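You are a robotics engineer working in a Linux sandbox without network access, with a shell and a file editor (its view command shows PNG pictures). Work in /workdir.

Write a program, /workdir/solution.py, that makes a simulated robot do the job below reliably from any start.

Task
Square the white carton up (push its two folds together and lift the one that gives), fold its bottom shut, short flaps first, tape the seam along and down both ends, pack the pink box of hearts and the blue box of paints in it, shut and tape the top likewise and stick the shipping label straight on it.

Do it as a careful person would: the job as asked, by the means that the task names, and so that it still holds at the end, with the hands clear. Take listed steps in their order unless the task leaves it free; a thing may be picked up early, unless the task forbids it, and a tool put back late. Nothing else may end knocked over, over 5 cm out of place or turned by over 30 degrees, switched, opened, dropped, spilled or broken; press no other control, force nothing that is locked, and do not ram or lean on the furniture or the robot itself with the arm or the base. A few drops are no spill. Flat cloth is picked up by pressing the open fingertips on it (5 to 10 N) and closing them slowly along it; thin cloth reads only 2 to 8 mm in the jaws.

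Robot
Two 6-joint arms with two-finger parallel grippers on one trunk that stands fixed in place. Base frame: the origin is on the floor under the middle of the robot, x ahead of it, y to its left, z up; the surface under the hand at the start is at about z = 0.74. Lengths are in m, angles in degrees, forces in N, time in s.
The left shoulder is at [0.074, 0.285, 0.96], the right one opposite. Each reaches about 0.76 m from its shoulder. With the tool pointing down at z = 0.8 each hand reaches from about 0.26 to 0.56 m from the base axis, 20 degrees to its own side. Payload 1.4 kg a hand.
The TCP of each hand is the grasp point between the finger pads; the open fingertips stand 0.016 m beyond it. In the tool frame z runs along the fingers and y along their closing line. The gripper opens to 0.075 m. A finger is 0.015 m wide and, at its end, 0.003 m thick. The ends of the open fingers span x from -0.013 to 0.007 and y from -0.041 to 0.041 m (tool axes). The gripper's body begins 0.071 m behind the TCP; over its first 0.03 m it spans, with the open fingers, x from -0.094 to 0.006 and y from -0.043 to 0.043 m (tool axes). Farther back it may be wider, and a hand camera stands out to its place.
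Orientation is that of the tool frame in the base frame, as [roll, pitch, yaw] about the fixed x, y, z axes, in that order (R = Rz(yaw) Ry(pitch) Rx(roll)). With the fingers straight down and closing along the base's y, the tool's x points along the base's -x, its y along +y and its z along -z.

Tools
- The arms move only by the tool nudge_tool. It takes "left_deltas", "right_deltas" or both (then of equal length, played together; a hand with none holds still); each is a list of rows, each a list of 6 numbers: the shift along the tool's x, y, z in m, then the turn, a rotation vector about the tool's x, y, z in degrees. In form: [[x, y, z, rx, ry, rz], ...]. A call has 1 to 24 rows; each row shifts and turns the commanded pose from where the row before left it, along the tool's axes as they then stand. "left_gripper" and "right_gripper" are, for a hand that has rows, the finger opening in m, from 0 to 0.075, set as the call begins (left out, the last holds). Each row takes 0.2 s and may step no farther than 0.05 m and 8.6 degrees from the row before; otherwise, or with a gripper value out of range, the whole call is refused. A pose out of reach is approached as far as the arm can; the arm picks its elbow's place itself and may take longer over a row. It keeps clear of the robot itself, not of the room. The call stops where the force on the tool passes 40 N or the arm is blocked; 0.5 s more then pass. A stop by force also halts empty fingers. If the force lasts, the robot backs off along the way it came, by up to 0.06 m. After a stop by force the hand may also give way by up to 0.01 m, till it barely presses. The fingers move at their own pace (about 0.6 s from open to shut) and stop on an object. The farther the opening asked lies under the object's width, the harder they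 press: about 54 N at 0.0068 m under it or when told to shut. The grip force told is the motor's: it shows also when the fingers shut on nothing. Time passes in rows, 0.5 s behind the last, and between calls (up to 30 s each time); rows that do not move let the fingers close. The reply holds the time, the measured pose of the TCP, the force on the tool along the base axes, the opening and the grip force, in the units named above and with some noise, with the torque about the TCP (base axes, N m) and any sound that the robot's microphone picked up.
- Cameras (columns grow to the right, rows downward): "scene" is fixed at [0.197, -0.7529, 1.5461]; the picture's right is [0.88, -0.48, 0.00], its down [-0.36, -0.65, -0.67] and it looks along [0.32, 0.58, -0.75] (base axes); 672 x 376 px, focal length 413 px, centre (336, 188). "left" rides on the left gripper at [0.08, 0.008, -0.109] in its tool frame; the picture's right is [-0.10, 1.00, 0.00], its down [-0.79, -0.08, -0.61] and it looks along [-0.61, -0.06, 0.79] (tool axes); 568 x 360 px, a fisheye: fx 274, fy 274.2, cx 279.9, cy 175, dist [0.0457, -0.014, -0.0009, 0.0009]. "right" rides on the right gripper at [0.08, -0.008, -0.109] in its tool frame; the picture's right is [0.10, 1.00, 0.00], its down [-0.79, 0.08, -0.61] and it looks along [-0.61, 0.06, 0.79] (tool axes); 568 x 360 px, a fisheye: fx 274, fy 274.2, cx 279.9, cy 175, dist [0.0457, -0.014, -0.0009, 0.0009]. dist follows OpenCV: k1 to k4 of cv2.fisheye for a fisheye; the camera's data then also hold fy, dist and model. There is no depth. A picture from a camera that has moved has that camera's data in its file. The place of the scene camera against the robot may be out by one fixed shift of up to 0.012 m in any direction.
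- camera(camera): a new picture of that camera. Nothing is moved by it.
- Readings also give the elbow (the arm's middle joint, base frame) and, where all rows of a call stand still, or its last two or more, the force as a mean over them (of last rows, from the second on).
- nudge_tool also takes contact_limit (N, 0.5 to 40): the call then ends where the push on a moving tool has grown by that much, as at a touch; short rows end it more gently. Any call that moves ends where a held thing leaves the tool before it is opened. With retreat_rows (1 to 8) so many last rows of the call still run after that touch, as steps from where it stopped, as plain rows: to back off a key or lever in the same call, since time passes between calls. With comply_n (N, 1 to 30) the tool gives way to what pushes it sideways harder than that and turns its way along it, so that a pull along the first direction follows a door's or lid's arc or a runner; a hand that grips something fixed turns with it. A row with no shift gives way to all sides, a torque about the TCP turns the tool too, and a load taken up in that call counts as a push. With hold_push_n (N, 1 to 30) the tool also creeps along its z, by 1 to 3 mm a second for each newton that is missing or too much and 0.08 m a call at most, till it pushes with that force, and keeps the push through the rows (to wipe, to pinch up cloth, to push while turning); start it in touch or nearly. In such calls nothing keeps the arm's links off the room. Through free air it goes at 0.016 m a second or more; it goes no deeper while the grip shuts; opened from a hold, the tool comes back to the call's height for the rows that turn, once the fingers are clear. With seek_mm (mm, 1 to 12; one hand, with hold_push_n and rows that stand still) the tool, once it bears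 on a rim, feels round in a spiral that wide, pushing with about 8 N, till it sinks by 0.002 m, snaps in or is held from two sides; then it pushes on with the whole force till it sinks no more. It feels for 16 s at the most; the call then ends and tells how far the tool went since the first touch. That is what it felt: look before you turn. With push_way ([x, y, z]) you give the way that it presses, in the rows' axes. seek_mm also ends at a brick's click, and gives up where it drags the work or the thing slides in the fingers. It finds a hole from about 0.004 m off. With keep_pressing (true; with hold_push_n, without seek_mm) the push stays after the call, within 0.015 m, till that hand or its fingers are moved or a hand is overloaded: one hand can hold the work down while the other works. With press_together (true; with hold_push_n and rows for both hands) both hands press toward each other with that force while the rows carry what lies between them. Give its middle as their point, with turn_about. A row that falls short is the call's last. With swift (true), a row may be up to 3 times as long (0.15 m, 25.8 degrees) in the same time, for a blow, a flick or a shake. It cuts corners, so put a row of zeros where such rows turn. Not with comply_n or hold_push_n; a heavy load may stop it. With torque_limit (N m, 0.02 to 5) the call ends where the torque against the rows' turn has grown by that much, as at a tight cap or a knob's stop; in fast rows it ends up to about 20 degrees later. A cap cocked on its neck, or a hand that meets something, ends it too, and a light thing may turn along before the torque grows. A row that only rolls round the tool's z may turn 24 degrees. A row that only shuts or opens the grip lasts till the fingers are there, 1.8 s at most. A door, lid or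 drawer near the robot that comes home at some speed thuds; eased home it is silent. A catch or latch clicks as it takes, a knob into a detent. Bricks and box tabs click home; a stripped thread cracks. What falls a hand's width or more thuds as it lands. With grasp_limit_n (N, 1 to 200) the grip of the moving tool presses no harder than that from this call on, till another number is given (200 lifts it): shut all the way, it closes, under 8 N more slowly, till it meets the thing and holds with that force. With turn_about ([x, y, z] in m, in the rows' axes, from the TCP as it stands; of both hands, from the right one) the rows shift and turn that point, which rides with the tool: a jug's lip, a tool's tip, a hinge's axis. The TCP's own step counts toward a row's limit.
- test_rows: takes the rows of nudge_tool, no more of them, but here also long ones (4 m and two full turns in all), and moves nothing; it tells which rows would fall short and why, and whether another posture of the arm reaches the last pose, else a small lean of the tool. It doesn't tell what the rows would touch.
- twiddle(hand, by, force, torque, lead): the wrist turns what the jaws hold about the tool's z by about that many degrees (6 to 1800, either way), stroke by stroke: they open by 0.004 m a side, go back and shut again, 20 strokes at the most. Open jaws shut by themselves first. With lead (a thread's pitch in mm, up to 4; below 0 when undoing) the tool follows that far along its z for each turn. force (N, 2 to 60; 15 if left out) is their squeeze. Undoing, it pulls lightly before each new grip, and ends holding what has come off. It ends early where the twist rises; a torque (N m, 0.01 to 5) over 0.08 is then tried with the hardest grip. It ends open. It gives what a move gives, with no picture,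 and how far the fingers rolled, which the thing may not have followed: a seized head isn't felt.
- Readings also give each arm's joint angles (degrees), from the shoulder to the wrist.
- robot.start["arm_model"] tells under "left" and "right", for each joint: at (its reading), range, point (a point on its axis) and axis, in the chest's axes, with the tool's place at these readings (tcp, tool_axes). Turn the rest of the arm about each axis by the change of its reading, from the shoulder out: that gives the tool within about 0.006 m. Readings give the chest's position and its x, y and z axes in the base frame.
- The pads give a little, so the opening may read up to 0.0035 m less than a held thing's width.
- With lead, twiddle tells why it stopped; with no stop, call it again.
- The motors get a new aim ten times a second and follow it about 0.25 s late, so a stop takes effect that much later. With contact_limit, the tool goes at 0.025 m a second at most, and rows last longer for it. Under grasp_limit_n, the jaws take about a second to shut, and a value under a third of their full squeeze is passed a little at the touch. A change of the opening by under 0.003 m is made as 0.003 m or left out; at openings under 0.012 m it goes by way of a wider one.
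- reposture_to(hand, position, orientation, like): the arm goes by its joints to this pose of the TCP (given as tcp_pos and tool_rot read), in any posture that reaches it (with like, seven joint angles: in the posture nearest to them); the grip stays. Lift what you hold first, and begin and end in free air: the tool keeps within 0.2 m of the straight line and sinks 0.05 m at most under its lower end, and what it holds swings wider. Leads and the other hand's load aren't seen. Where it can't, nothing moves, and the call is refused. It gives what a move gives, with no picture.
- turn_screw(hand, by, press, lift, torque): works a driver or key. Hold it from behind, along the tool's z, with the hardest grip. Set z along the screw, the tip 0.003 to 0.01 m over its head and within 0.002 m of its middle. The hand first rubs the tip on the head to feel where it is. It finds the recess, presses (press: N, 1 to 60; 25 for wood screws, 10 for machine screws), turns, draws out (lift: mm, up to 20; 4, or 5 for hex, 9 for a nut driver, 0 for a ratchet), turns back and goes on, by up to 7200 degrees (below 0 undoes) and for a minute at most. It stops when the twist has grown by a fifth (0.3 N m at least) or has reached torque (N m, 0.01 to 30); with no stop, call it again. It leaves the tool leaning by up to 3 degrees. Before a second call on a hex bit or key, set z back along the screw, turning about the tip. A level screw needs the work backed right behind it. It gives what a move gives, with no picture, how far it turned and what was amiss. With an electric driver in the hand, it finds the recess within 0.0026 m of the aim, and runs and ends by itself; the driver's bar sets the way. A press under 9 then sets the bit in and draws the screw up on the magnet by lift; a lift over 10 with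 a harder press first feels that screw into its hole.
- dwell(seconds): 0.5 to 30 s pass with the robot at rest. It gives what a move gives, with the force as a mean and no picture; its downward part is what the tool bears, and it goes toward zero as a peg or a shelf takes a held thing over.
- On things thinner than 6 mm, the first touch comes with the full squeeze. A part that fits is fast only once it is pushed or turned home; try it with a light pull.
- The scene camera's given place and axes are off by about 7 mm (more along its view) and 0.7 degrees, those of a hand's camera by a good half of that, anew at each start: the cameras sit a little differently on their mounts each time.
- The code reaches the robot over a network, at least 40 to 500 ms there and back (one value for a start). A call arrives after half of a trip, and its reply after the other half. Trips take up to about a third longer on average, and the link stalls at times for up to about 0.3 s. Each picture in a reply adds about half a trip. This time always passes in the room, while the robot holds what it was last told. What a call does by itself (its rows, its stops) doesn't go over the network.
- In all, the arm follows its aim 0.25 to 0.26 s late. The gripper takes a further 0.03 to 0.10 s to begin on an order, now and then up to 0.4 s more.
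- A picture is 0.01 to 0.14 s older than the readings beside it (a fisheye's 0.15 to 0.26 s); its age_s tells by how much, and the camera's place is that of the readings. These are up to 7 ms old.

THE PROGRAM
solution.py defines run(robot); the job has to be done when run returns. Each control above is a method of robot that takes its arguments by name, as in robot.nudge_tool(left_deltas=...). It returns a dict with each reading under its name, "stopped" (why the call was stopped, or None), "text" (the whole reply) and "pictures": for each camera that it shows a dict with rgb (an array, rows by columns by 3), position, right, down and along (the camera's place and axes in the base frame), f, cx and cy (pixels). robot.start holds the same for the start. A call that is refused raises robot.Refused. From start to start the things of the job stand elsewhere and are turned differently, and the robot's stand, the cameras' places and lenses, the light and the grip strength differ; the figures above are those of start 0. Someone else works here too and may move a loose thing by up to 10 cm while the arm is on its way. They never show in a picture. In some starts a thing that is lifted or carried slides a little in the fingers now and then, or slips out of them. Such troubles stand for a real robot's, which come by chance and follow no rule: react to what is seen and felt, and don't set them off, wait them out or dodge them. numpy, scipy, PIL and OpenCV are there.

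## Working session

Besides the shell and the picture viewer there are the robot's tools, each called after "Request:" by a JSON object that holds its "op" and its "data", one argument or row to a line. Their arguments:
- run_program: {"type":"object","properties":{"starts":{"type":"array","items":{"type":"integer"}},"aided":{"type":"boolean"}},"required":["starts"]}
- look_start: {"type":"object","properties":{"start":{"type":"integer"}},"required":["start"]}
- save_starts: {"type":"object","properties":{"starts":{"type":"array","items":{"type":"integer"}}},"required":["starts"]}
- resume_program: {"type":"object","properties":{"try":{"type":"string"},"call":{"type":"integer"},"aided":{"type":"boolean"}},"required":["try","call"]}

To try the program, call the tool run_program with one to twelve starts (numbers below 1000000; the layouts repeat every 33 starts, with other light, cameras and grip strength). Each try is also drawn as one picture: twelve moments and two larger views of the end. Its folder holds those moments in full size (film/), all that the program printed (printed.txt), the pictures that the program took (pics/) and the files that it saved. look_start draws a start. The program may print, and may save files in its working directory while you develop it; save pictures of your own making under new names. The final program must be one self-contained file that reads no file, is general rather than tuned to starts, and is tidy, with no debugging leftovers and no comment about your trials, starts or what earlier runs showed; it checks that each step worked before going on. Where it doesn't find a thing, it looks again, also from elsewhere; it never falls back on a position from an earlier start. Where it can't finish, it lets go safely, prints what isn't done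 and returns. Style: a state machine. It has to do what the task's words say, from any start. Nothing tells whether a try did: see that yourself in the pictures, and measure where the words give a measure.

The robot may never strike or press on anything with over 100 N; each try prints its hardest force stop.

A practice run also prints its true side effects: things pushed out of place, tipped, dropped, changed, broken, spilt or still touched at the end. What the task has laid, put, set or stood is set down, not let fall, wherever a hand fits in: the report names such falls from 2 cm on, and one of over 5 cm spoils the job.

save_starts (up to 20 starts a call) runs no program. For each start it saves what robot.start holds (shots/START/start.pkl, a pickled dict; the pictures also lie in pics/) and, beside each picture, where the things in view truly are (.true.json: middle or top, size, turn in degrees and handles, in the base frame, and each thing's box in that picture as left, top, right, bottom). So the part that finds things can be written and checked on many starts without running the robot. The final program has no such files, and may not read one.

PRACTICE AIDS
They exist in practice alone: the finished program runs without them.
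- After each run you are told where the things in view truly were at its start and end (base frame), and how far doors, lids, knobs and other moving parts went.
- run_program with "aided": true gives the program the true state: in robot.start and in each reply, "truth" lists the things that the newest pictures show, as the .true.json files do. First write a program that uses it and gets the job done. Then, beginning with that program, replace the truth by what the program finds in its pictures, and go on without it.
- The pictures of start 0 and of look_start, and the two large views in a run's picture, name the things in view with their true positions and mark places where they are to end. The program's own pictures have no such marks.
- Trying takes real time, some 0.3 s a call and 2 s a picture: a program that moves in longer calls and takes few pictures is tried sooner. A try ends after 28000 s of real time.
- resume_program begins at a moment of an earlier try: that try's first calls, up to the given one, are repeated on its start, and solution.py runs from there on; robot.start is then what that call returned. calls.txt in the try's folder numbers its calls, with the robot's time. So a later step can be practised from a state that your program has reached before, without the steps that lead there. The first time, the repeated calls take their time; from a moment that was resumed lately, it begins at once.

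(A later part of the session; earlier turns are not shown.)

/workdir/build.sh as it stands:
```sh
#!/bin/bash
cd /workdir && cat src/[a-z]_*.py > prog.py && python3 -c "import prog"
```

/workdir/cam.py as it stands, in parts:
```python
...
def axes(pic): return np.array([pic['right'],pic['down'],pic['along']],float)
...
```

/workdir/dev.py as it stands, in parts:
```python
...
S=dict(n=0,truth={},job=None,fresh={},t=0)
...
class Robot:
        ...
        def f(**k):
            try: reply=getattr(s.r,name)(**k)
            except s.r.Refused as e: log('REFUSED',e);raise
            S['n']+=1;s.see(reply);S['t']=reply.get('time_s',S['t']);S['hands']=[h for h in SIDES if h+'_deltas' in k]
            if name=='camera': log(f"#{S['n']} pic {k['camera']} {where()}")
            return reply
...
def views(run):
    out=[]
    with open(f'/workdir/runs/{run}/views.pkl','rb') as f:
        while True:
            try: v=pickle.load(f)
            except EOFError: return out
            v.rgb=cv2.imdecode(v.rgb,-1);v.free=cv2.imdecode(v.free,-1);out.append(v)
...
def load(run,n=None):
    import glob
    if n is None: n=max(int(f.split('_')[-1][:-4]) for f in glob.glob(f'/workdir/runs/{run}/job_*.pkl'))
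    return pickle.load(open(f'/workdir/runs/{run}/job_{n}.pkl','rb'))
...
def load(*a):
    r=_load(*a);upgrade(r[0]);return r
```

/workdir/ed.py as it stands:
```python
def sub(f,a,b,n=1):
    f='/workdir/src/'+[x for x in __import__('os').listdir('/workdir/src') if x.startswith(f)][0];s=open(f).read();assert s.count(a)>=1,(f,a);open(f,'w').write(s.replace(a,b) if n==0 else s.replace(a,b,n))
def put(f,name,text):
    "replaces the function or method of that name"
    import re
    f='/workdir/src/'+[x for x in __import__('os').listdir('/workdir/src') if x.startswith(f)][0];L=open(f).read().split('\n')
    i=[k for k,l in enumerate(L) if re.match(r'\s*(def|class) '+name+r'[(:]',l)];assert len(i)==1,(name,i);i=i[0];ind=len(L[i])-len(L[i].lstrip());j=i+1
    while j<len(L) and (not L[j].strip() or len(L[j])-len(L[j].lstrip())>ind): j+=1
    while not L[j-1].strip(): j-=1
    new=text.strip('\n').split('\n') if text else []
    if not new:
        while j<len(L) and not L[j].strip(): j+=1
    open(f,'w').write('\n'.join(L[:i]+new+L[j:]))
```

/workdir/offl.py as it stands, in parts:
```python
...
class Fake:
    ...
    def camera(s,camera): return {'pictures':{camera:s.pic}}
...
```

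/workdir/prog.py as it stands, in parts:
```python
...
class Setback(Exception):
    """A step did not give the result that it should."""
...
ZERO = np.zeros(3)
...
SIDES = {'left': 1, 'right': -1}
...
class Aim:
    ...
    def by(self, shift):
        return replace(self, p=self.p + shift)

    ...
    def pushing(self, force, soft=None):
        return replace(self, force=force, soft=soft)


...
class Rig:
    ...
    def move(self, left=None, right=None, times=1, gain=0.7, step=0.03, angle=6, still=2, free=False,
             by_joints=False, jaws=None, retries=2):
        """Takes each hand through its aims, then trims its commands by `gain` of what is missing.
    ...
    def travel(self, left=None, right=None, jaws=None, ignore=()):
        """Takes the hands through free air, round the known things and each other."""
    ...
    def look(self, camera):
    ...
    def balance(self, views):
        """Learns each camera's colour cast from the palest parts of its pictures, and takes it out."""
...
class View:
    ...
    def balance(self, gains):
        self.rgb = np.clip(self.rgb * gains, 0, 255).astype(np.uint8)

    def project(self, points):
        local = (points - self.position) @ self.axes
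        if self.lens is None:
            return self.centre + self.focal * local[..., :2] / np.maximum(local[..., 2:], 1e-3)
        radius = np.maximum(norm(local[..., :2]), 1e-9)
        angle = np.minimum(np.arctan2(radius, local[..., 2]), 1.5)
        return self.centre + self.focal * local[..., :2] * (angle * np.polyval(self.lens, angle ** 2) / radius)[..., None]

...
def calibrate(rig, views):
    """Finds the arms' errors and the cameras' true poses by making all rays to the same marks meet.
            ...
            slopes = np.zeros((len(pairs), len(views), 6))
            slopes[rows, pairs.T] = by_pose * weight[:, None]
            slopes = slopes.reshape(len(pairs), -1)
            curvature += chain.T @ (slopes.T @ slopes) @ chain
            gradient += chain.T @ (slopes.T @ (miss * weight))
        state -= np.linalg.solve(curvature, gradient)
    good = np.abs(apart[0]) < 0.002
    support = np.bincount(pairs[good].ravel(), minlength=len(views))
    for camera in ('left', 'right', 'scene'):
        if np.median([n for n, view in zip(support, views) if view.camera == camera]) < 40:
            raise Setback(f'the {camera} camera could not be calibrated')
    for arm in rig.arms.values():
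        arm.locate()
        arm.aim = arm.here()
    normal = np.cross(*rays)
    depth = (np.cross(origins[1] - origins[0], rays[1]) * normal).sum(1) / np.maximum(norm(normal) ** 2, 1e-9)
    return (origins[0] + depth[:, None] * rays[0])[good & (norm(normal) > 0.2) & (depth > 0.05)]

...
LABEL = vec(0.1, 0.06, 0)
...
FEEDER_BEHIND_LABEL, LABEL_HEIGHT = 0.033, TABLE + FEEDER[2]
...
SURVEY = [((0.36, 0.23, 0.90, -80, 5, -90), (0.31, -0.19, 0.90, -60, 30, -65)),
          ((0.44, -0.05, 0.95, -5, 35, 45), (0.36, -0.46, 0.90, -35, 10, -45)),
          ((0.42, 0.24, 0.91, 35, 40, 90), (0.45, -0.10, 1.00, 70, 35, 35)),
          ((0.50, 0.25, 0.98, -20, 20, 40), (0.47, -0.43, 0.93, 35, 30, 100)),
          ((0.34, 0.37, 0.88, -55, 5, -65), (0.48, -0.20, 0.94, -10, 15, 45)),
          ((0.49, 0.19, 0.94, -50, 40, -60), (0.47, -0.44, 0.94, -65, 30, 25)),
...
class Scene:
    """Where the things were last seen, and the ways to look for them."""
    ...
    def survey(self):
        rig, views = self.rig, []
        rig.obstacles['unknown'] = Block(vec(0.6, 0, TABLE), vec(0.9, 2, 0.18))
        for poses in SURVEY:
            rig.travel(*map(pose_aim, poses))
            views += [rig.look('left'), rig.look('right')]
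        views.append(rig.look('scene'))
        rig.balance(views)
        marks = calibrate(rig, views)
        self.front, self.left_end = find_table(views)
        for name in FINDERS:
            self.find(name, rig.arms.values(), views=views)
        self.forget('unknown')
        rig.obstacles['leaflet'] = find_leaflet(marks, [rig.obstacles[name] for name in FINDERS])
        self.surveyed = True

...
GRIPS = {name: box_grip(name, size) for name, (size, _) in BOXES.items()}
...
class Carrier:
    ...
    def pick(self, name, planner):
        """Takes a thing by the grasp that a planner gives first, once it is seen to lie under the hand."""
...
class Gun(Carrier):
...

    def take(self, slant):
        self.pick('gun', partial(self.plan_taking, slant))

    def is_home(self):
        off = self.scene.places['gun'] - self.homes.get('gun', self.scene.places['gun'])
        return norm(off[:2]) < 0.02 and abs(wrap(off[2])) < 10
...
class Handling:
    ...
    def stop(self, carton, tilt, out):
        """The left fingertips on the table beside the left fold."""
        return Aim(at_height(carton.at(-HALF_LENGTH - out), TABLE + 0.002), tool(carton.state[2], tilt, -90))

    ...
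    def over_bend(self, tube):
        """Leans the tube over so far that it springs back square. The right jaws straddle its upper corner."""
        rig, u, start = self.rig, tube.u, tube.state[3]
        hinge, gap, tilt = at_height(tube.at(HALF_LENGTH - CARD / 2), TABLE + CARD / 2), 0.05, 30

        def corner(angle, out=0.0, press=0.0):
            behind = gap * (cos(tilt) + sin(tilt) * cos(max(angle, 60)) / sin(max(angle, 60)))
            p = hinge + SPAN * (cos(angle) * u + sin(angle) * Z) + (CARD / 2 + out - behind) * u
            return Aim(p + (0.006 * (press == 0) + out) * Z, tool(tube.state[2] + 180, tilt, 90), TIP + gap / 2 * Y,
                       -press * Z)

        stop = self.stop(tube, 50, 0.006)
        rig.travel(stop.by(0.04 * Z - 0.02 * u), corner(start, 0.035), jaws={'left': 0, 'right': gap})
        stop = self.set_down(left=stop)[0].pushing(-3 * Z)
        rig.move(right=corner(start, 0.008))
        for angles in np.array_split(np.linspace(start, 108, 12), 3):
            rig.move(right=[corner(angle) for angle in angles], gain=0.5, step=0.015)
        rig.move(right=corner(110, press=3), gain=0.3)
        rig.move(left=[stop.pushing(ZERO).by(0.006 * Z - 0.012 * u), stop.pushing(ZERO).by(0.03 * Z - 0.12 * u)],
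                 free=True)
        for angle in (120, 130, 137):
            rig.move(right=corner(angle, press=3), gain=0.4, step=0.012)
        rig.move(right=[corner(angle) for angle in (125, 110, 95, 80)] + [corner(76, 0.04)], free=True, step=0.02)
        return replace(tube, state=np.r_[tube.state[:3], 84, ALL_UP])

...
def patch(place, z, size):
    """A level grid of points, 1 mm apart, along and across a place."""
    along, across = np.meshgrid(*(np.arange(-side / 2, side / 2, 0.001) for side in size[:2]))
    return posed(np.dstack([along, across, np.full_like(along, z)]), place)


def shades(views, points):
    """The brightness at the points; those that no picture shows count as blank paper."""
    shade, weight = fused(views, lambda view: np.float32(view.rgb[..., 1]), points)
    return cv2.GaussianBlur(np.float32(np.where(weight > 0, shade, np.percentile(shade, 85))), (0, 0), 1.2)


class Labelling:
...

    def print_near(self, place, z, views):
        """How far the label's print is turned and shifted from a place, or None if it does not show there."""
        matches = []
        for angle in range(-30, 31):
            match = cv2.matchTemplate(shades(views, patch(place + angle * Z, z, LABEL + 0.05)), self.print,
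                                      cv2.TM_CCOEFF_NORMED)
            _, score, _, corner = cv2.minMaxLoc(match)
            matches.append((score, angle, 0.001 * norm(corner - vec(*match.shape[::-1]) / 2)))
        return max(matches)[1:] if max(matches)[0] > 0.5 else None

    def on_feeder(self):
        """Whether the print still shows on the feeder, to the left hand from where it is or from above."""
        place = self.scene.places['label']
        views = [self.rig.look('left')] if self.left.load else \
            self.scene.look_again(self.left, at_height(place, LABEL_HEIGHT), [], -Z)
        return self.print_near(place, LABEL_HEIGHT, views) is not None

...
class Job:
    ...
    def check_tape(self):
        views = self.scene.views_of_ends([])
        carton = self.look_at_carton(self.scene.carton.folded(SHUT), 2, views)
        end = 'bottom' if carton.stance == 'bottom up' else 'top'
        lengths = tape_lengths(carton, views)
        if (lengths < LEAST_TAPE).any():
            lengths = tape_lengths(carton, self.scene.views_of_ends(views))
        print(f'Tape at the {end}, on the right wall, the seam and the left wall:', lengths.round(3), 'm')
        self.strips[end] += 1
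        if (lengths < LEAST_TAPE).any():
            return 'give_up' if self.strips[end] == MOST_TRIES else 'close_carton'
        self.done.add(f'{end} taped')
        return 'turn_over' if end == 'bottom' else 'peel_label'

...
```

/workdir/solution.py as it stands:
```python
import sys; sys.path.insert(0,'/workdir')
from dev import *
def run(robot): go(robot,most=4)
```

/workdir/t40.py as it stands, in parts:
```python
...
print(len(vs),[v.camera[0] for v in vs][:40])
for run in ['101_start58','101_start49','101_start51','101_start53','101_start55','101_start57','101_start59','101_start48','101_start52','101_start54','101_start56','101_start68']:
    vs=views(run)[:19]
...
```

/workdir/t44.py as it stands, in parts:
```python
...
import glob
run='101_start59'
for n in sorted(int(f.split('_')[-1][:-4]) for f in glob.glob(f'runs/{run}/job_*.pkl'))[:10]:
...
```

```bash
cd /workdir && python3 - <<'E'
from ed import *
sub('i','''        rig.move(left=[stop.pushing(ZERO).by(0.006 * Z - 0.012 * u), stop.pushing(ZERO).by(0.03 * Z - 0.12 * u)],
                 free=True)''','''        rig.move(left=[stop.pushing(ZERO).by(up * Z - out * u) for up, out in ((0.006, 0.012), (0.09, 0.125))], free=True)''')
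E
./build.sh; cat > t45.py <<'E'
from dev import *
for run,n in (('101_start54',517),('101_start57',523),('101_start68',579),('101_start48',583),('101_start59',526),('101_start49',None),('101_start51',None)):
    import glob
    ns=sorted(int(f.split('_')[-1][:-4]) for f in glob.glob(f'runs/{run}/job_*.pkl'))
    L=[(k,load(run,k)) for k in ns if k>480]
    i=[j for j,(k,r) in enumerate(L) if r[1]=='peel_label' ][0]
    while L[i+1][1][0].labelling.print is None: i+=1
    k0,k1=L[i][0],L[i+1][0];job=L[i+1][1][0];Lb=job.labelling;place=job.scene.places['label']
    o=[]
    for v in views(run):
        if k0<v.n<=k1 and v.camera!='scene':
            m=max(cv2.minMaxLoc(cv2.matchTemplate(shades([v],patch(place+a*Z,LABEL_HEIGHT,LABEL+0.05)),Lb.print,cv2.TM_CCOEFF_NORMED))[1] for a in range(-30,31,2))
            o.append(f'{v.n}{v.camera[0]}:{m:.2f}')
    print(run,k0,k1,*o)
E
python3 t45.py &
timeout 550 python3 dryrun.py x 26 0 13 23 2 19 2>&1 | sed 's/\[[^]]*\]//g' | cut -c1-320; wait
```

```text
101_start54 517 538 521l:0.94 523l:0.93 527l:0.75 528r:0.93
101_start57 523 543 527l:0.94 529l:0.97 532l:0.95 533r:0.94
101_start68 579 599 582l:0.98 584l:0.97 588l:0.91 589r:0.93
101_start48 583 617 587l:0.89 589l:0.91 592l:0.85 593r:0.87 595l:0.93 597l:0.91 600l:0.87 601r:0.86 603l:0.91 605l:0.91 608l:0.81 609r:0.87 611l:0.92 613l:0.92 616l:0.87 617r:0.87
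101_start59 526 565 530l:0.93 532l:0.97 535l:0.80 537l:0.96 539l:0.94 541l:0.95 544l:0.86 546l:0.93 548l:0.95 551l:0.93 554l:0.75 556l:0.95 558l:0.99 560l:0.97 563l:0.83 565l:0.95
101_start49 513 532 516l:0.98 518l:0.94 521l:0.95 522r:0.93
101_start51 521 549 526l:0.99 528l:0.98 532l:0.91 533r:0.94 545r:0.51 547r:0.28 549r:0.36
SETBACK tape the tape is not cut
26 30s 2 2     margin -3 r long_flaps:2311 | blue box 9 l let_go:1744 | gun -15 r hover:1724 | label 5 l over_bend:2142
SETBACK tape the tape is not cut
0 42s 2 2     margin 2 r down_left_wall:2445 | arm 1 l down_left_wall:2441 | blue box 10 l let_go:1744 | gun -15 r hover:1724 | pink box 1 l tumble:2180
SETBACK tape the tape is not cut
13 26s 2 1     margin -3 r long_flaps:2311 | blue box 10 l let_go:1744 | gun -14 r hover:1724 | pink box 1 l tumble:2180
SETBACK tape the tape is not cut
23 31s 2 2     margin -3 r long_flaps:2311 | gun -7 r hover:1724 | pink box 2 l tumble:2180
SETBACK tape the tape is not cut
2 31s 2 2     margin -3 r long_flaps:2311 | gun -14 r hover:1724 | pink box 6 l tumble:2180
SETBACK tape the tape is not cut
19 35s 2 1     margin -3 r long_flaps:2311 | blue box 9 l let_go:1744 | gun -14 r hover:1724 | pink box 3 l tumble:2180
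```

```bash
cd /workdir && python3 - <<'E'
from ed import *
sub('k','def print_near(self, place, z, views):','def print_near(self, place, z, views, least=0.5):')
sub('k','if max(matches)[0] > 0.5 else None','if max(matches)[0] > least else None')
sub('k','self.print_near(place, LABEL_HEIGHT, views) is not None','self.print_near(place, LABEL_HEIGHT, views, 0.65) is not None')
E
./build.sh; cat > t46.py <<'E'
from dev import *
import inspect,json,glob
src=inspect.getsource(prog.calibrate).replace("    for camera in ('left'","    print('support',support[-1],'of',(pairs==18).any(1).sum(),state[36:42].round(4),np.percentile(np.abs(apart[0][(pairs==18).any(1)]),[10,25,50,75]).round(4));S['dbg']=(pairs,good,apart[0],local,wood)\n    for camera in ('left'")
prog.S=S;exec(src,prog.__dict__)
for run in sys.argv[1:]:
    job=load(run,0)[0];vs=views(run)[:19];job.rig.balance(vs)
    try: prog.calibrate(job.rig,vs)
    except Setback as e: print(e)
    pairs,good,miss,local,wood=S['dbg'];m=(pairs==18).any(1)
    print(np.bincount(pairs[m,0],minlength=18),np.bincount(pairs[m&good,0],minlength=18),wood[m].sum())
    im=vs[18].rgb.copy();px=vs[18].project(vs[18].position+local[m,1]@vs[18].axes.T)
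    for p,g in zip(px,good[m]): cv2.circle(im,tuple(p.astype(int)),3,(0,255,0) if g else (255,0,0),1)
    cv2.imwrite('v/a.png',cv2.resize(im,None,fx=1.6,fy=1.6)[...,::-1])
E
python3 t46.py 101_start55 101_start52 101_start58
```

```text
support 145 of 290 [-0.009 -0.004 -0.003 -0.622  0.693 -0.237] [0.    0.    0.002 0.103]
[10 13 12 36 14 16 11 33  8 30  8 18  3 19 12 20  4 23] [ 6  6  2 22  0  8  0 23  0 20  5 13  1 14  2 10  1 12] 33
support 116 of 275 [-0.001  0.003 -0.     0.367  0.233 -0.472] [0.    0.001 0.006 0.127]
[14 29 19 37 17  7 25 13 10 13  4 14 23 15  6 11  9  9] [ 5 20  7 27  4  0 14  6  1  7  0  2 12  5  0  1  0  5] 79
support 26 of 185 [ 0.008 -0.002 -0.    -0.435 -0.328 -0.119] [0.001 0.018 0.114 0.227]
the scene camera could not be calibrated
[13 11 24 15  7  7 11  8  9  8  5  7 14 13 11  6  9  7] [3 1 6 4 1 0 3 1 1 1 0 0 4 0 0 0 0 1] 36
```

View /workdir/v/a.png

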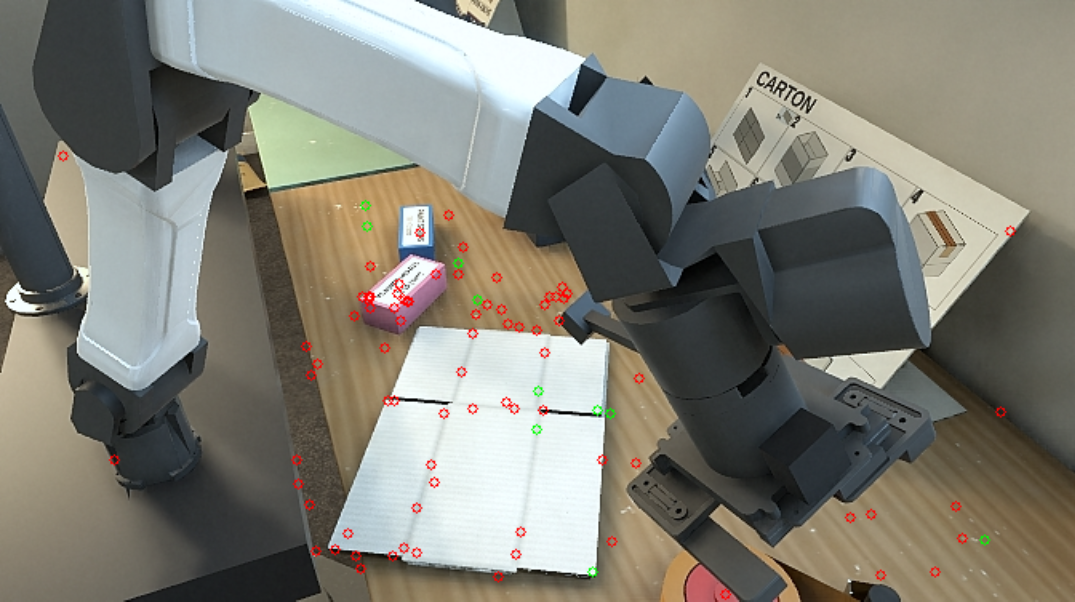

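```bash
cd /workdir && python3 - <<'E'
from ed import *
sub('g','''        for poses in SURVEY:
            rig.travel(*map(pose_aim, poses))
            views += [rig.look('left'), rig.look('right')]
        views.append(rig.look('scene'))
''','''        for k, poses in enumerate(SURVEY):
            rig.travel(*map(pose_aim, poses))
            views += [rig.look(camera) for camera in [*SIDES] + ['scene'] * (k % 4 == 0)]
''')
sub('c','if view.camera == camera]) < 40:','if view.camera == camera]) < 25:')
sub('h','''    def take(self, slant):
        self.pick('gun', partial(self.plan_taking, slant))
''','''    def take(self, slant):
        self.pick('gun', partial(self.plan_taking, slant))
        if abs(self.arm.gap - GRIPS['gun'].widths[0]) > 0.005:
            raise Setback('the gun sits askew in the jaws')
''')
E
./build.sh
cat src/d_fitting.py src/f_carton.py
```

```text
# ---------------------------------------------------------------- fitting shapes to pictures

# For each colour, mixes of red, green and blue of which one is higher on the thing than round it.
CONTRAST = {'white': [(-0.6, 0, 1.2)], 'red': [(0.6, -1.2, 0.6)], 'blue': [(-0.6, 0, 0.6)],
            'card': [(-0.6, 0, 1.2), (0.2, 0.3, 0), (-0.15, -0.2, 0)]}
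WELL_SEEN, PLAINLY_SEEN = 0.6, 0.7


def likeness(view, colour):
    """How much each pixel looks like a colour, from 0 to 1."""
    red, green, blue = np.moveaxis(cv2.GaussianBlur(view.rgb.astype(np.float32), (0, 0), 0.7) + 6, -1, 0)
    warm, cool = np.log(red / green), np.log(blue / green)

    def over(value, limit, width):
        return np.clip((value - limit) / width + 0.5, 0, 1)

    grey = over(0.15, np.maximum(np.abs(warm), np.abs(cool)), 0.08) * over(0.2, warm - cool, 0.1)
    rosy = over(warm + cool, 0.22, 0.15) * over(warm, 0.1, 0.1) * over(red, 60, 20)
    sky = over(cool - warm, 0.5, 0.2) * over(blue, 60, 20)
    return {'white': grey * over(green, 95, 30), 'red': rosy, 'blue': sky,
            'tape': over(warm - cool, 0.95, 0.3) * over(-0.3, cool, 0.2),
            'dark': over(100, np.maximum(red, green), 30) * over(0.3, np.abs(warm - cool), 0.2),
            'wood': over(warm - cool, 0.24, 0.1) * over(-0.1, cool, 0.08) * over(warm, 0.03, 0.06)}[colour]


def fused(views, image, points):
    """The mean of an image of each view at points, over the views that show them, and the weight of that mean."""
    total, weight = np.zeros((2, *points.shape[:-1]), np.float32)
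    for view in views:
        pixels = view.project(points)
        shown = view.sample(view.free, pixels) * np.float32(unit(view.position - points)[..., 2] ** 2)
        total += shown * view.sample(image(view), pixels)
        weight += shown
    return total / np.maximum(weight, 1e-3), weight


def search(views, layers, reach, allowed, bearings=range(0, 180, 5)):
    """The place (x, y, bearing) on the table where all layers of a pattern show best.

    A layer is a colour, a height, and a function that tells where (along, across) the colour is to be (above 0)
    and not to be (below 0).
    """
    step = 0.003
    grid, rim = table_grid(0, step), int(reach / step)
    rows, columns = np.nonzero(allowed(grid))
    grid = grid[max(rows.min() - rim, 0):rows.max() + rim, max(columns.min() - rim, 0):columns.max() + rim]
    barred = ~allowed(grid)
    seen = [fused(views, lambda view: likeness(view, colour), grid + z * Z) for colour, z, _ in layers]
    offsets = step * np.arange(-rim, rim + 1)
    patch, best = np.stack(np.meshgrid(offsets, offsets), -1), (-np.inf, None)
    for bearing in bearings:
        along, across = np.moveaxis(patch @ turn(Z, bearing)[:2, :2], -1, 0)
        score = 1
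        for (share, weight), (_, _, pattern) in zip(seen, layers):
            sign = np.sign(np.float32(pattern(along, across)))
            kernel = sign / np.float32(np.where(sign > 0, (sign > 0).sum(), max((sign < 0).sum(), 1)))
            image = 0.3 + (share - 0.3) * np.minimum(weight * 5, 1)
            score = score * np.maximum(cv2.filter2D(image, -1, kernel), 0)
        score[barred] = -1
        if score.max() > best[0]:
            best = score.max(), vec(*grid.reshape(-1, 3)[score.argmax(), :2], bearing)
    return best[1]


def within(along, across, length, width):
    return (np.abs(along) < length / 2) & (np.abs(across) < width / 2)


def rectangle(length, width, rim=0.016):
    return lambda along, across: (2.0 * within(along, across, length, width)
                                  - within(along, across, length + 2 * rim, width + 2 * rim))


def quad(middle, half_side, rise):
    return [middle - half_side, middle + half_side, middle + half_side + rise, middle - half_side + rise]


def box_faces(low, high):
    corners = np.array(list(product(*zip(low, high))), float)
    return corners[[[0, 1, 3, 2], [4, 5, 7, 6], [0, 1, 5, 4], [2, 3, 7, 6], [0, 2, 6, 4], [1, 3, 7, 5]]]


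def disc_faces(middle, radius):
    rim = middle + radius * np.array([heading(angle) for angle in range(0, 390, 15)])
    return np.array([[middle, *rim[k:k + 3]] for k in range(0, 24, 2)])


def posed(faces, place):
    return faces @ turn(Z, place[2]).T + at_height(place, 0)


def meets(faces, origin, rays):
    """How far along each ray the first of some four-cornered faces is met."""
    sides = np.roll(faces, -1, 1) - faces
    normals = unit(np.cross(faces[:, 2] - faces[:, 0], faces[:, 3] - faces[:, 1]))
    inward = np.cross(normals[:, None], sides)
    with np.errstate(divide='ignore', invalid='ignore'):
        depth = ((faces[:, 0] - origin) * normals).sum(1) / (rays @ normals.T)
        depths_inside = ((origin - faces) * inward).sum(-1) + depth[..., None] * np.einsum('nc,fkc->nfk', rays, inward)
    return np.where((depths_inside >= -1e-9).all(-1) & (depth > 0), depth, np.inf).min(1)


def edge_points(faces, counts):
    edge = np.repeat(np.arange(len(counts)), counts)
    share = (np.arange(len(edge)) - np.repeat(np.cumsum(counts) - counts, counts) + 0.5) / counts[edge]
    starts, ends = faces.reshape(-1, 3)[edge], np.roll(faces, -1, 1).reshape(-1, 3)[edge]
    return starts + (ends - starts) * share[:, None], unit(ends - starts)


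def outline_evidence(shape, state, spread, views, colour, reach):
    """Across each point of a shape's outline: how strong an edge shows, and how the state moves the point."""
    faces = shape(state)
    counts = np.ceil(norm(np.roll(faces, -1, 1) - faces).ravel() / 0.008).astype(int)
    points, tangents = edge_points(faces, counts)
    moved = np.array([(edge_points(shape(state + 0.01 * change), counts)[0] - points) * 100
                      for change in np.diag(spread)])
    offsets = np.linspace(-reach, reach, 49)
    strengths, slopes = [], []
    for view in views:
        rays = points - view.position
        inward = unit(np.cross(rays, tangents))
        ahead, behind = (np.isfinite(meets(faces, view.position, unit(rays + side * inward)))
                         for side in (0.0015, -0.0015))
        inward[behind] *= -1
        use = (ahead != behind) & view.shows(points) & view.shows(points - 0.004 * inward)
        if not use.any():
            continue
        span = np.maximum(reach / 20, 1.2 * norm(rays[use]) / view.focal[0])[:, None]
        image = cv2.GaussianBlur(np.float32(view.rgb), (0, 0), 0.7)
        inner, outer = (view.project(points[use, None] + inward[use, None] * (offsets + side * span)[..., None])
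                        for side in (1, -1))
        change = view.sample(image, inner) - view.sample(image, outer)
        rise = np.maximum((change @ np.float32(CONTRAST[colour]).T).max(-1) - 3, 0)
        rise *= view.sample(view.free, inner) * view.sample(view.free, outer)
        strengths.append(rise / (rise + 20))
        slopes.append((moved[:, use] * inward[use]).sum(-1).T)
    if not strengths:
        return np.zeros((0, len(offsets)), np.float32), np.zeros((0, len(state)))
    return np.float32(np.vstack(strengths)), np.vstack(slopes)


@dataclass
class Fit:
    """A shape's state, the share of its outline that shows there, and the doubt that is left in each number."""
    state: np.ndarray
    support: float
    doubt: np.ndarray


def fit(shape, guess, spread, views, colour):
    """Moves a shape, a function from a state to faces, until its outline lies on the pictures' edges."""
    random = np.random.default_rng(0)
    state, spread = vec(*guess), vec(*spread)
    for reach in (0.036, 0.018, 0.008, 0.005):
        strength, slopes = outline_evidence(shape, state, spread, views, colour, reach)
        if len(strength) < 12:
            return Fit(state, 0.0, spread)
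        smooth = cv2.GaussianBlur(strength, (0, 1), 2.0 if reach > 0.01 else 3.0)
        rows, steps = np.arange(len(smooth)), slopes * 24 / reach
        covariance = np.linalg.inv(steps.T @ steps / len(steps) / 8 ** 2 + np.eye(len(state)))
        change = np.zeros(len(state))
        for _ in range(9):
            tries = random.multivariate_normal(change, covariance, 300, method='eigh')
            tries[0] = change
            places = np.clip(24 + tries @ steps.T, 0, 47.99)
            cells, part = places.astype(int), places % 1
            score = (smooth[rows, cells] * (1 - part) + smooth[rows, cells + 1] * part).sum(1)
            score -= 0.5 * norm(tries + (state - guess) / spread) ** 2
            elite = tries[np.argsort(-score)[:25]]
            change, covariance = elite[:5].mean(0), 0.25 * covariance + 0.75 * np.atleast_2d(np.cov(elite.T))
        state = state + change * spread
    found = cv2.dilate(strength, np.ones((1, 15)))[rows, np.clip(24 + steps @ change, 0, 48).astype(int)] > 0.35
    information = slopes[found].T @ slopes[found] / 0.004 ** 2 + np.eye(len(state))
    return Fit(state, found.mean(), spread * np.sqrt(np.diag(np.linalg.inv(information))))


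def best_fit(shape, guesses, *arguments):
    return max((fit(shape, guess, *arguments) for guess in guesses if guess is not None), key=lambda each: each.support)


# ---------------------------------------------------------------- the opened carton

HALF_LENGTH, HALF_WIDTH = LENGTH / 2 + CARD, WIDTH / 2 + CARD
RIM_HEIGHT = {'lying': TABLE + 2 * HALF_WIDTH, 'bottom up': TABLE + LONG_FLAP + HEIGHT + 0.002,
              'upright': TABLE + HEIGHT + 0.003}
# How the four upper flaps stand at each stage of the closing.
ALL_UP, SHORT_IN, HALF_IN, ALL_IN, SHUT = vec((0, 0, 0, 0), (60, 60, 0, 0), (85, 85, 28, 28), (88, 88, 46, 46), (90,) * 4)


@dataclass
class Carton:
    """The carton as a tube: lying on its front wall, standing on its top flaps, or upright.

    Its state is x, y, the bearing of u (along the seam, to the robot's right), the angle from u to the end walls,
    and how far the upper flaps are folded in: right, left (the short ones), back and front (the long ones).
    """
    stance: str
    state: np.ndarray

    @property
    def u(self):
        return heading(self.state[2])

    @property
    def v(self):
        return heading(self.state[2] + 90)

    @property
    def rim(self):
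        return at_height(self.state, RIM_HEIGHT[self.stance])

    @property
    def flaps(self):
        return self.state[4:]

    @property
    def slot(self):
        """Where the edges of the back and the front flap lie across the seam."""
        return (HALF_WIDTH - LONG_FLAP * sin(self.flaps[2:])) * vec(1, -1)

    def at(self, along, across=0.0, up=0.0):
        return self.rim + along * self.u + across * self.v + up * Z

    def folded(self, flaps):
        return replace(self, state=np.r_[self.state[:4], flaps])

    def variants(self):
        """The ways it may be after a step that was broken off."""
        if self.stance == 'lying':
            return [replace(self, state=np.r_[self.state[:3], corner, ALL_UP]) for corner in (4, 25, 50, 70, 88, 110)]
        return [self.folded(flaps) for flaps in (ALL_UP, SHORT_IN * vec(0, 1, 0, 0), SHORT_IN, HALF_IN, ALL_IN, SHUT)]

    def strip(self, start, end):
        """Rows of points across the carton, along a line between two places given from the middle of its rim."""
        return self.rim + np.linspace(start, end, 50)[:, None] + np.linspace(-0.056, 0.056, 15)[:, None] * self.v

    def shape(self, state):
        long, short = HALF_LENGTH * X, HALF_WIDTH * heading(state[3])
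        walls = [(long, short, SHORT_FLAP, CARD), (-long, -short, SHORT_FLAP, CARD),
                 (short, -long, LONG_FLAP, 0), (-short, long, LONG_FLAP, 0)]
        faces, depth = [], HEIGHT + 0.003
        for (middle, half, flap, drop), fold in zip(walls, state[4:]):
            inward, hinge = unit(np.cross(Z, half)), half - 0.006 * unit(half) * (0.6 + drop / CARD)
            faces += [quad(middle - drop * Z, half, (drop - depth) * Z),
                      quad(middle - drop * Z, hinge, flap * (cos(fold) * Z + sin(fold) * inward))]
            if self.stance != 'upright':
                faces.append(quad(middle - depth * Z, hinge, (drop - flap + 0.001) * Z))
        if self.stance == 'upright':
            faces.append(quad(-short - depth * Z, long, 2 * short))
        if self.stance == 'lying':
            return posed((faces + short + depth / 2 * Z) @ turn(X, -90) + TABLE * Z, state)
        return posed(faces + RIM_HEIGHT[self.stance] * Z, state)


def unbroken_tape(views, strip, outward):
    """The share of a strip before the first gap in its tape, which is browner than the card on either side."""
    taped = np.zeros(len(strip), bool)
    for view in views:
        if unit(view.position - strip.mean((0, 1))) @ outward > 0.3:
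            red, _, blue = np.moveaxis(view.sample(np.float32(view.rgb), view.project(strip)) + 6, -1, 0)
            brown = np.where(view.shows(strip), np.log(red / blue), np.nan)
            taped |= brown[:, 6:9].min(1) > np.fmin.reduce(brown[:, [0, 1, -2, -1]], 1) + 0.22
    return np.argmax(np.r_[np.convolve(taped, np.ones(7), 'valid') == 0, np.zeros(6), 1]) / len(strip)


def tape_lengths(carton, views):
    """The length of tape down the right wall, along the seam and down the left wall."""
    end, down = HALF_LENGTH * carton.u, -0.08 * Z
    lines = [(end, end + down, carton.u), (0.96 * end, -0.96 * end, Z), (-end, down - end, -carton.u)]
    return vec(*(norm(b - a) * unbroken_tape(views, carton.strip(a, b), outward) for a, b, outward in lines))
```

```bash
cd /workdir && ./rs 092_start46 335 "most=3,stop='turn_over'"
```

```text
(no output)
```

Request:
{"op": "resume_program", "data": {
  "try": "092_start46",
  "call": 335,
  "aided": true
}}

```text
start 46: the program ran to its end; ended at 754 s after 47 calls; force stops 0; side effects: none; picture: runs/102_start46/film.png
truly, at the start (base frame, m): white carton middle [0.408, -0.134, 0.742], turned -65.0 degrees; pink box of hearts middle [0.412, 0.054, 0.76], turned 103.0 degrees; white carton inside top [0.368, -0.152, 0.813], turned -65.0 degrees; blue box of paints middle [0.484, 0.177, 0.757], turned 99.0 degrees; shipping label middle [0.627, 0.048, 0.815], turned -75.0 degrees; white carton left bottom flap middle [0.321, -0.141, 0.748], turned to 0.0 degrees (shut 90.0, open 0.0); white carton front bottom flap middle [0.33, -0.17, 0.742], turned to 0.0 degrees (shut 90.0, open 0.0); white carton left wall middle [0.395, -0.106, 0.748], turned to 2.0 degrees (shut 90.0,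 open 0.0); white carton back bottom flap middle [0.388, -0.297, 0.751], turned to 0.0 degrees (shut 90.0, open 0.0); white carton back wall middle [0.467, -0.261, 0.751], turned to 178.0 degrees (shut 90.0, open 0.0); white carton left top flap middle [0.47, -0.072, 0.748], turned to 0.0 degrees (shut 90.0, open 0.0); white carton front top flap middle [0.486, -0.097, 0.742], turned to 0.0 degrees (shut 90.0, open 0.0); white carton back top flap middle [0.545, -0.224, 0.751], turned to 0.0 degrees (shut 90.0, open 0.0); label feeder middle [0.659, 0.056, 0.777], turned -75.0 degrees
truly, at the end (base frame, m): white carton middle [0.39, -0.15, 0.861], turned -100.0 degrees; pink box of hearts middle [0.498, 0.329, 0.76], turned -1.0 degrees; white carton inside top [0.461, -0.162, 0.906], turned -100.0 degrees; blue box of paints middle [0.374, 0.321, 0.757], turned 54.0 degrees; shipping label middle [0.627, 0.048, 0.815], turned -75.0 degrees; white carton front bottom flap middle [0.425, -0.156, 0.912], turned to 90.3 degrees (shut 90.0, open 0.0); white carton right bottom flap middle [0.449, -0.228, 0.908], turned to 89.9 degrees (shut 90.0, open 0.0); white carton right wall middle [0.443, -0.263, 0.861], turned to 89.9 degrees (shut 90.0, open 0.0); white carton back bottom flap middle [0.496, -0.169, 0.912], turned to 90.1 degrees (shut 90.0, open 0.0); white carton left bottom flap middle [0.472, -0.097, 0.908], turned to 89.9 degrees (shut 90.0, open 0.0); white carton front top flap middle [0.391, -0.15, 0.775], turned to 0.9 degrees (shut 90.0, open 0.0); white carton left wall middle [0.478, -0.062, 0.861], turned to 89.9 degrees (shut 90.0, open 0.0); white carton back wall middle [0.532, -0.175, 0.861], turned to 90.1 degrees (shut 90.0, open 0.0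); white carton right top flap middle [0.443, -0.263, 0.779], turned to 0.1 degrees (shut 90.0, open 0.0); white carton left top flap middle [0.478, -0.063, 0.779], turned to 0.9 degrees (shut 90.0, open 0.0); red tape gun middle [0.597, 0.172, 0.769], turned 164.0 degrees
truly, parts that move: white carton left bottom flap turns from 90 (shut) to 0 (open) degrees: 0 at the start, 0 to 89.9 on the way, 89.9 at the end; white carton front bottom flap turns from 90 (shut) to 0 (open) degrees: 0 at the start, 0 to 90.3 on the way, 90.3 at the end; white carton left wall turns from 90 (shut) to 0 (open) degrees: 2 at the start, 2 to 89.9 on the way, 89.9 at the end; white carton back bottom flap turns from 90 (shut) to 0 (open) degrees: 0 at the start, 0 to 90.1 on the way, 90.1 at the end; white carton back wall turns from 90 (shut) to 0 (open) degrees: 178 at the start, 90.1 to 178 on the way, 90.1 at the end; white carton left top flap turns from 90 (shut) to 0 (open) degrees: 0 at the start, 0 to 0.9 on the way, 0.9 at the end; white carton front top flap turns from 90 (shut) to 0 (open) degrees: 0 at the start, 0 to 0.9 on the way, 0.9 at the end; white carton back top flap turns from 90 (shut) to 0 (open) degrees: 0 at the start, 0 to 0.6 on the way, 0.6 at the end
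fetch_gun: the fallen gun is out of reach
fetch_gun: the fallen gun is out of reach
fetch_gun: the fallen gun is out of reach
```

```bash
cd /workdir; W=200 ./lg 335 999 | cut -c1-200 | grep -v "fit card" | head -70
```

```text
== #335 0s recover
#336 draw_back:591 l e[0 1 0] 0d F[0 0 0] R3 g24 r e[2 2 -15] 3d F[0 0 2] R2 g24 Bb=90 Fb=90 Rb=90 |390 -150 861 y-100 t90 >> ['heard: thud']
#338 647s recover:2857 l e[-2 0 -2] 0d F[-1 0 1] R5 g24 r e[-1 -6 6] 0d F[1 1 -3] R3 g24 Bb=90 Fb=90 Rb=90 |390 -150 861 y-100 t90
#340 look_again:1550 l e[-3 0 -10] 1d F[-1 1 2] R4 g75 Bb=90 Fb=90 |390 -150 861 y-100 t90
#342 look_again:1550 r e[1 -4 8] 0d F[1 3 -4] R5 g75 Bb=90 Fb=90 Lb=90 |390 -150 861 y-100 t90
#345 look_again:1550 l e[1 5 -5] 1d F[-2 -1 0] R1 g75 Bb=90 Fb=90 Lb=90 Rb=90 |390 -150 861 y-100 t90
#347 look_again:1550 r e[-2 -4 8] 0d F[3 3 -2] R3 g75 BW=90 Bb=90 Fb=90 Lb=90 Rb=90 |390 -150 861 y-100 t90
#350 look_again:1550 l e[-4 4 -2] 2d F[0 -1 1] R6 g75 BW=90 Bb=90 Fb=90 Lb=90 Rb=90 |390 -150 861 y-100 t90
   fit red rlsl s0.81 [650,178,0,164,0,0] +- [0.5,0.3,0.0,0.2]
   fit red rlsl s0.82 [650,178,0,164,0,0] +- [0.5,0.3,0.0,0.3]
== #351 674s fetch_gun
#352 turn_round:1866 l e[-2 2 3] 2d F[1 0 -2] R3 g75 BW=90 Bb=90 Fb=90 Lb=90 Rb=90 |390 -150 861 y-100 t90
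!! SETBACK OutOfReach the fallen gun is out of reach [('fetch_gun',2752),('carry_out',1949),('plan',1944),('cheapest',120)]
== #352 680s recover
#353 draw_back:591 l e[0 0 0] 0d F[0 0 0] R3 g75 r e[-3 -1 2] 1d F[2 1 -1] R2 g75 BW=90 Bb=90 Fb=90 Lb=90 Rb=90 |390 -150 861 y-100 t90
#354 684s recover:2857 l e[-2 2 -3] 1d F[0 -1 1] R3 g75 BW=90 Bb=90 Fb=90 Lb=90 Rb=90 |390 -150 861 y-100 t90
#356 691s recover:2857 r e[-1 -4 7] 1d F[2 0 -3] R2 g75 BW=90 Bb=90 Fb=90 Lb=90 Rb=90 |390 -150 861 y-100 t90
#358 look_again:1550 l e[0 3 -12] 1d F[-2 2 3] R4 g75 BW=90 Bb=90 Fb=90 Lb=90 Rb=90 |390 -150 861 y-100 t90
#360 look_again:1550 r e[-2 -1 7] 1d F[4 3 -2] R1 g75 BW=90 Bb=90 Fb=90 Lb=90 Rb=90 |390 -150 861 y-100 t90
== #361 699s fetch_gun
#362 turn_round:1866 l e[-1 3 3] 2d F[1 -1 -1] R2 g75 Bb=90 Fb=90 Lb=90 Rb=90 |390 -150 861 y-100 t90
!! SETBACK OutOfReach the fallen gun is out of reach [('fetch_gun',2752),('carry_out',1949),('plan',1944),('cheapest',120)]
== #362 706s recover
#363 draw_back:591 l e[0 0 0] 0d F[0 0 0] R2 g75 r e[-1 -2 5] 0d F[6 6 -5] R3 g75 Bb=90 Fb=90 Lb=90 Rb=90 |390 -150 861 y-100 t90
#364 711s recover:2857 l e[-2 4 -1] 1d F[0 -1 0] R3 g75 r e[1 -5 10] 1d F[2 1 -4] R3 g75 Bb=90 Fb=90 Lb=90 Rb=90 |390 -150 861 y-100 t90
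#367 look_again:1550 l e[2 4 -8] 2d F[1 -3 2] R3 g75 Bb=90 Fb=90 Lb=90 Rb=90 |390 -150 861 y-100 t90
#369 look_again:1550 r e[1 -4 10] 1d F[2 1 -4] R1 g75 BW=90 Bb=90 Fb=90 Lb=90 Rb=90 |390 -150 861 y-100 t90
== #370 720s fetch_gun
#372 turn_round:1866 l e[-3 3 -3] 1d F[0 -1 1] R3 g75 BW=90 Bb=90 Fb=90 Lb=90 Rb=90 |390 -150 861 y-100 t90
!! SETBACK OutOfReach the fallen gun is out of reach [('fetch_gun',2752),('carry_out',1949),('plan',1944),('cheapest',120)]
== #372 728s recover
#373 draw_back:591 l e[2 1 1] 1d F[0 0 0] R2 g75 r e[-1 -2 4] 0d F[1 0 -2] R3 g75 BW=90 Bb=90 Fb=90 Lb=90 Rb=90 |390 -150 861 y-100 t90
#374 732s recover:2857 l e[-3 1 0] 1d F[0 0 -1] R3 g75 r e[-3 -4 7] 1d F[2 0 -4] R1 g75 BW=90 Bb=90 Fb=90 Lb=90 Rb=90 |390 -150 861 y-100 t90
#377 look_again:1550 l e[0 4 -6] 2d F[3 -3 2] R3 g75 BW=90 Bb=90 Fb=90 Lb=90 Rb=90 |390 -150 861 y-100 t90
#379 look_again:1550 r e[0 -5 6] 0d F[-2 2 1] R2 g75 BW=90 Bb=90 Fb=90 Lb=90 Rb=90 |390 -150 861 y-100 t90
== #380 745s fetch_gun
#382 turn_round:1866 l e[-1 4 0] 1d F[0 -1 0] R3 g75 BW=90 Bb=90 Fb=90 Lb=90 Rb=90 |390 -150 861 y-100 t90
!! SETBACK OutOfReach the fallen gun is out of reach [('fetch_gun',2752),('carry_out',1949),('plan',1944),('cheapest',120)]
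```

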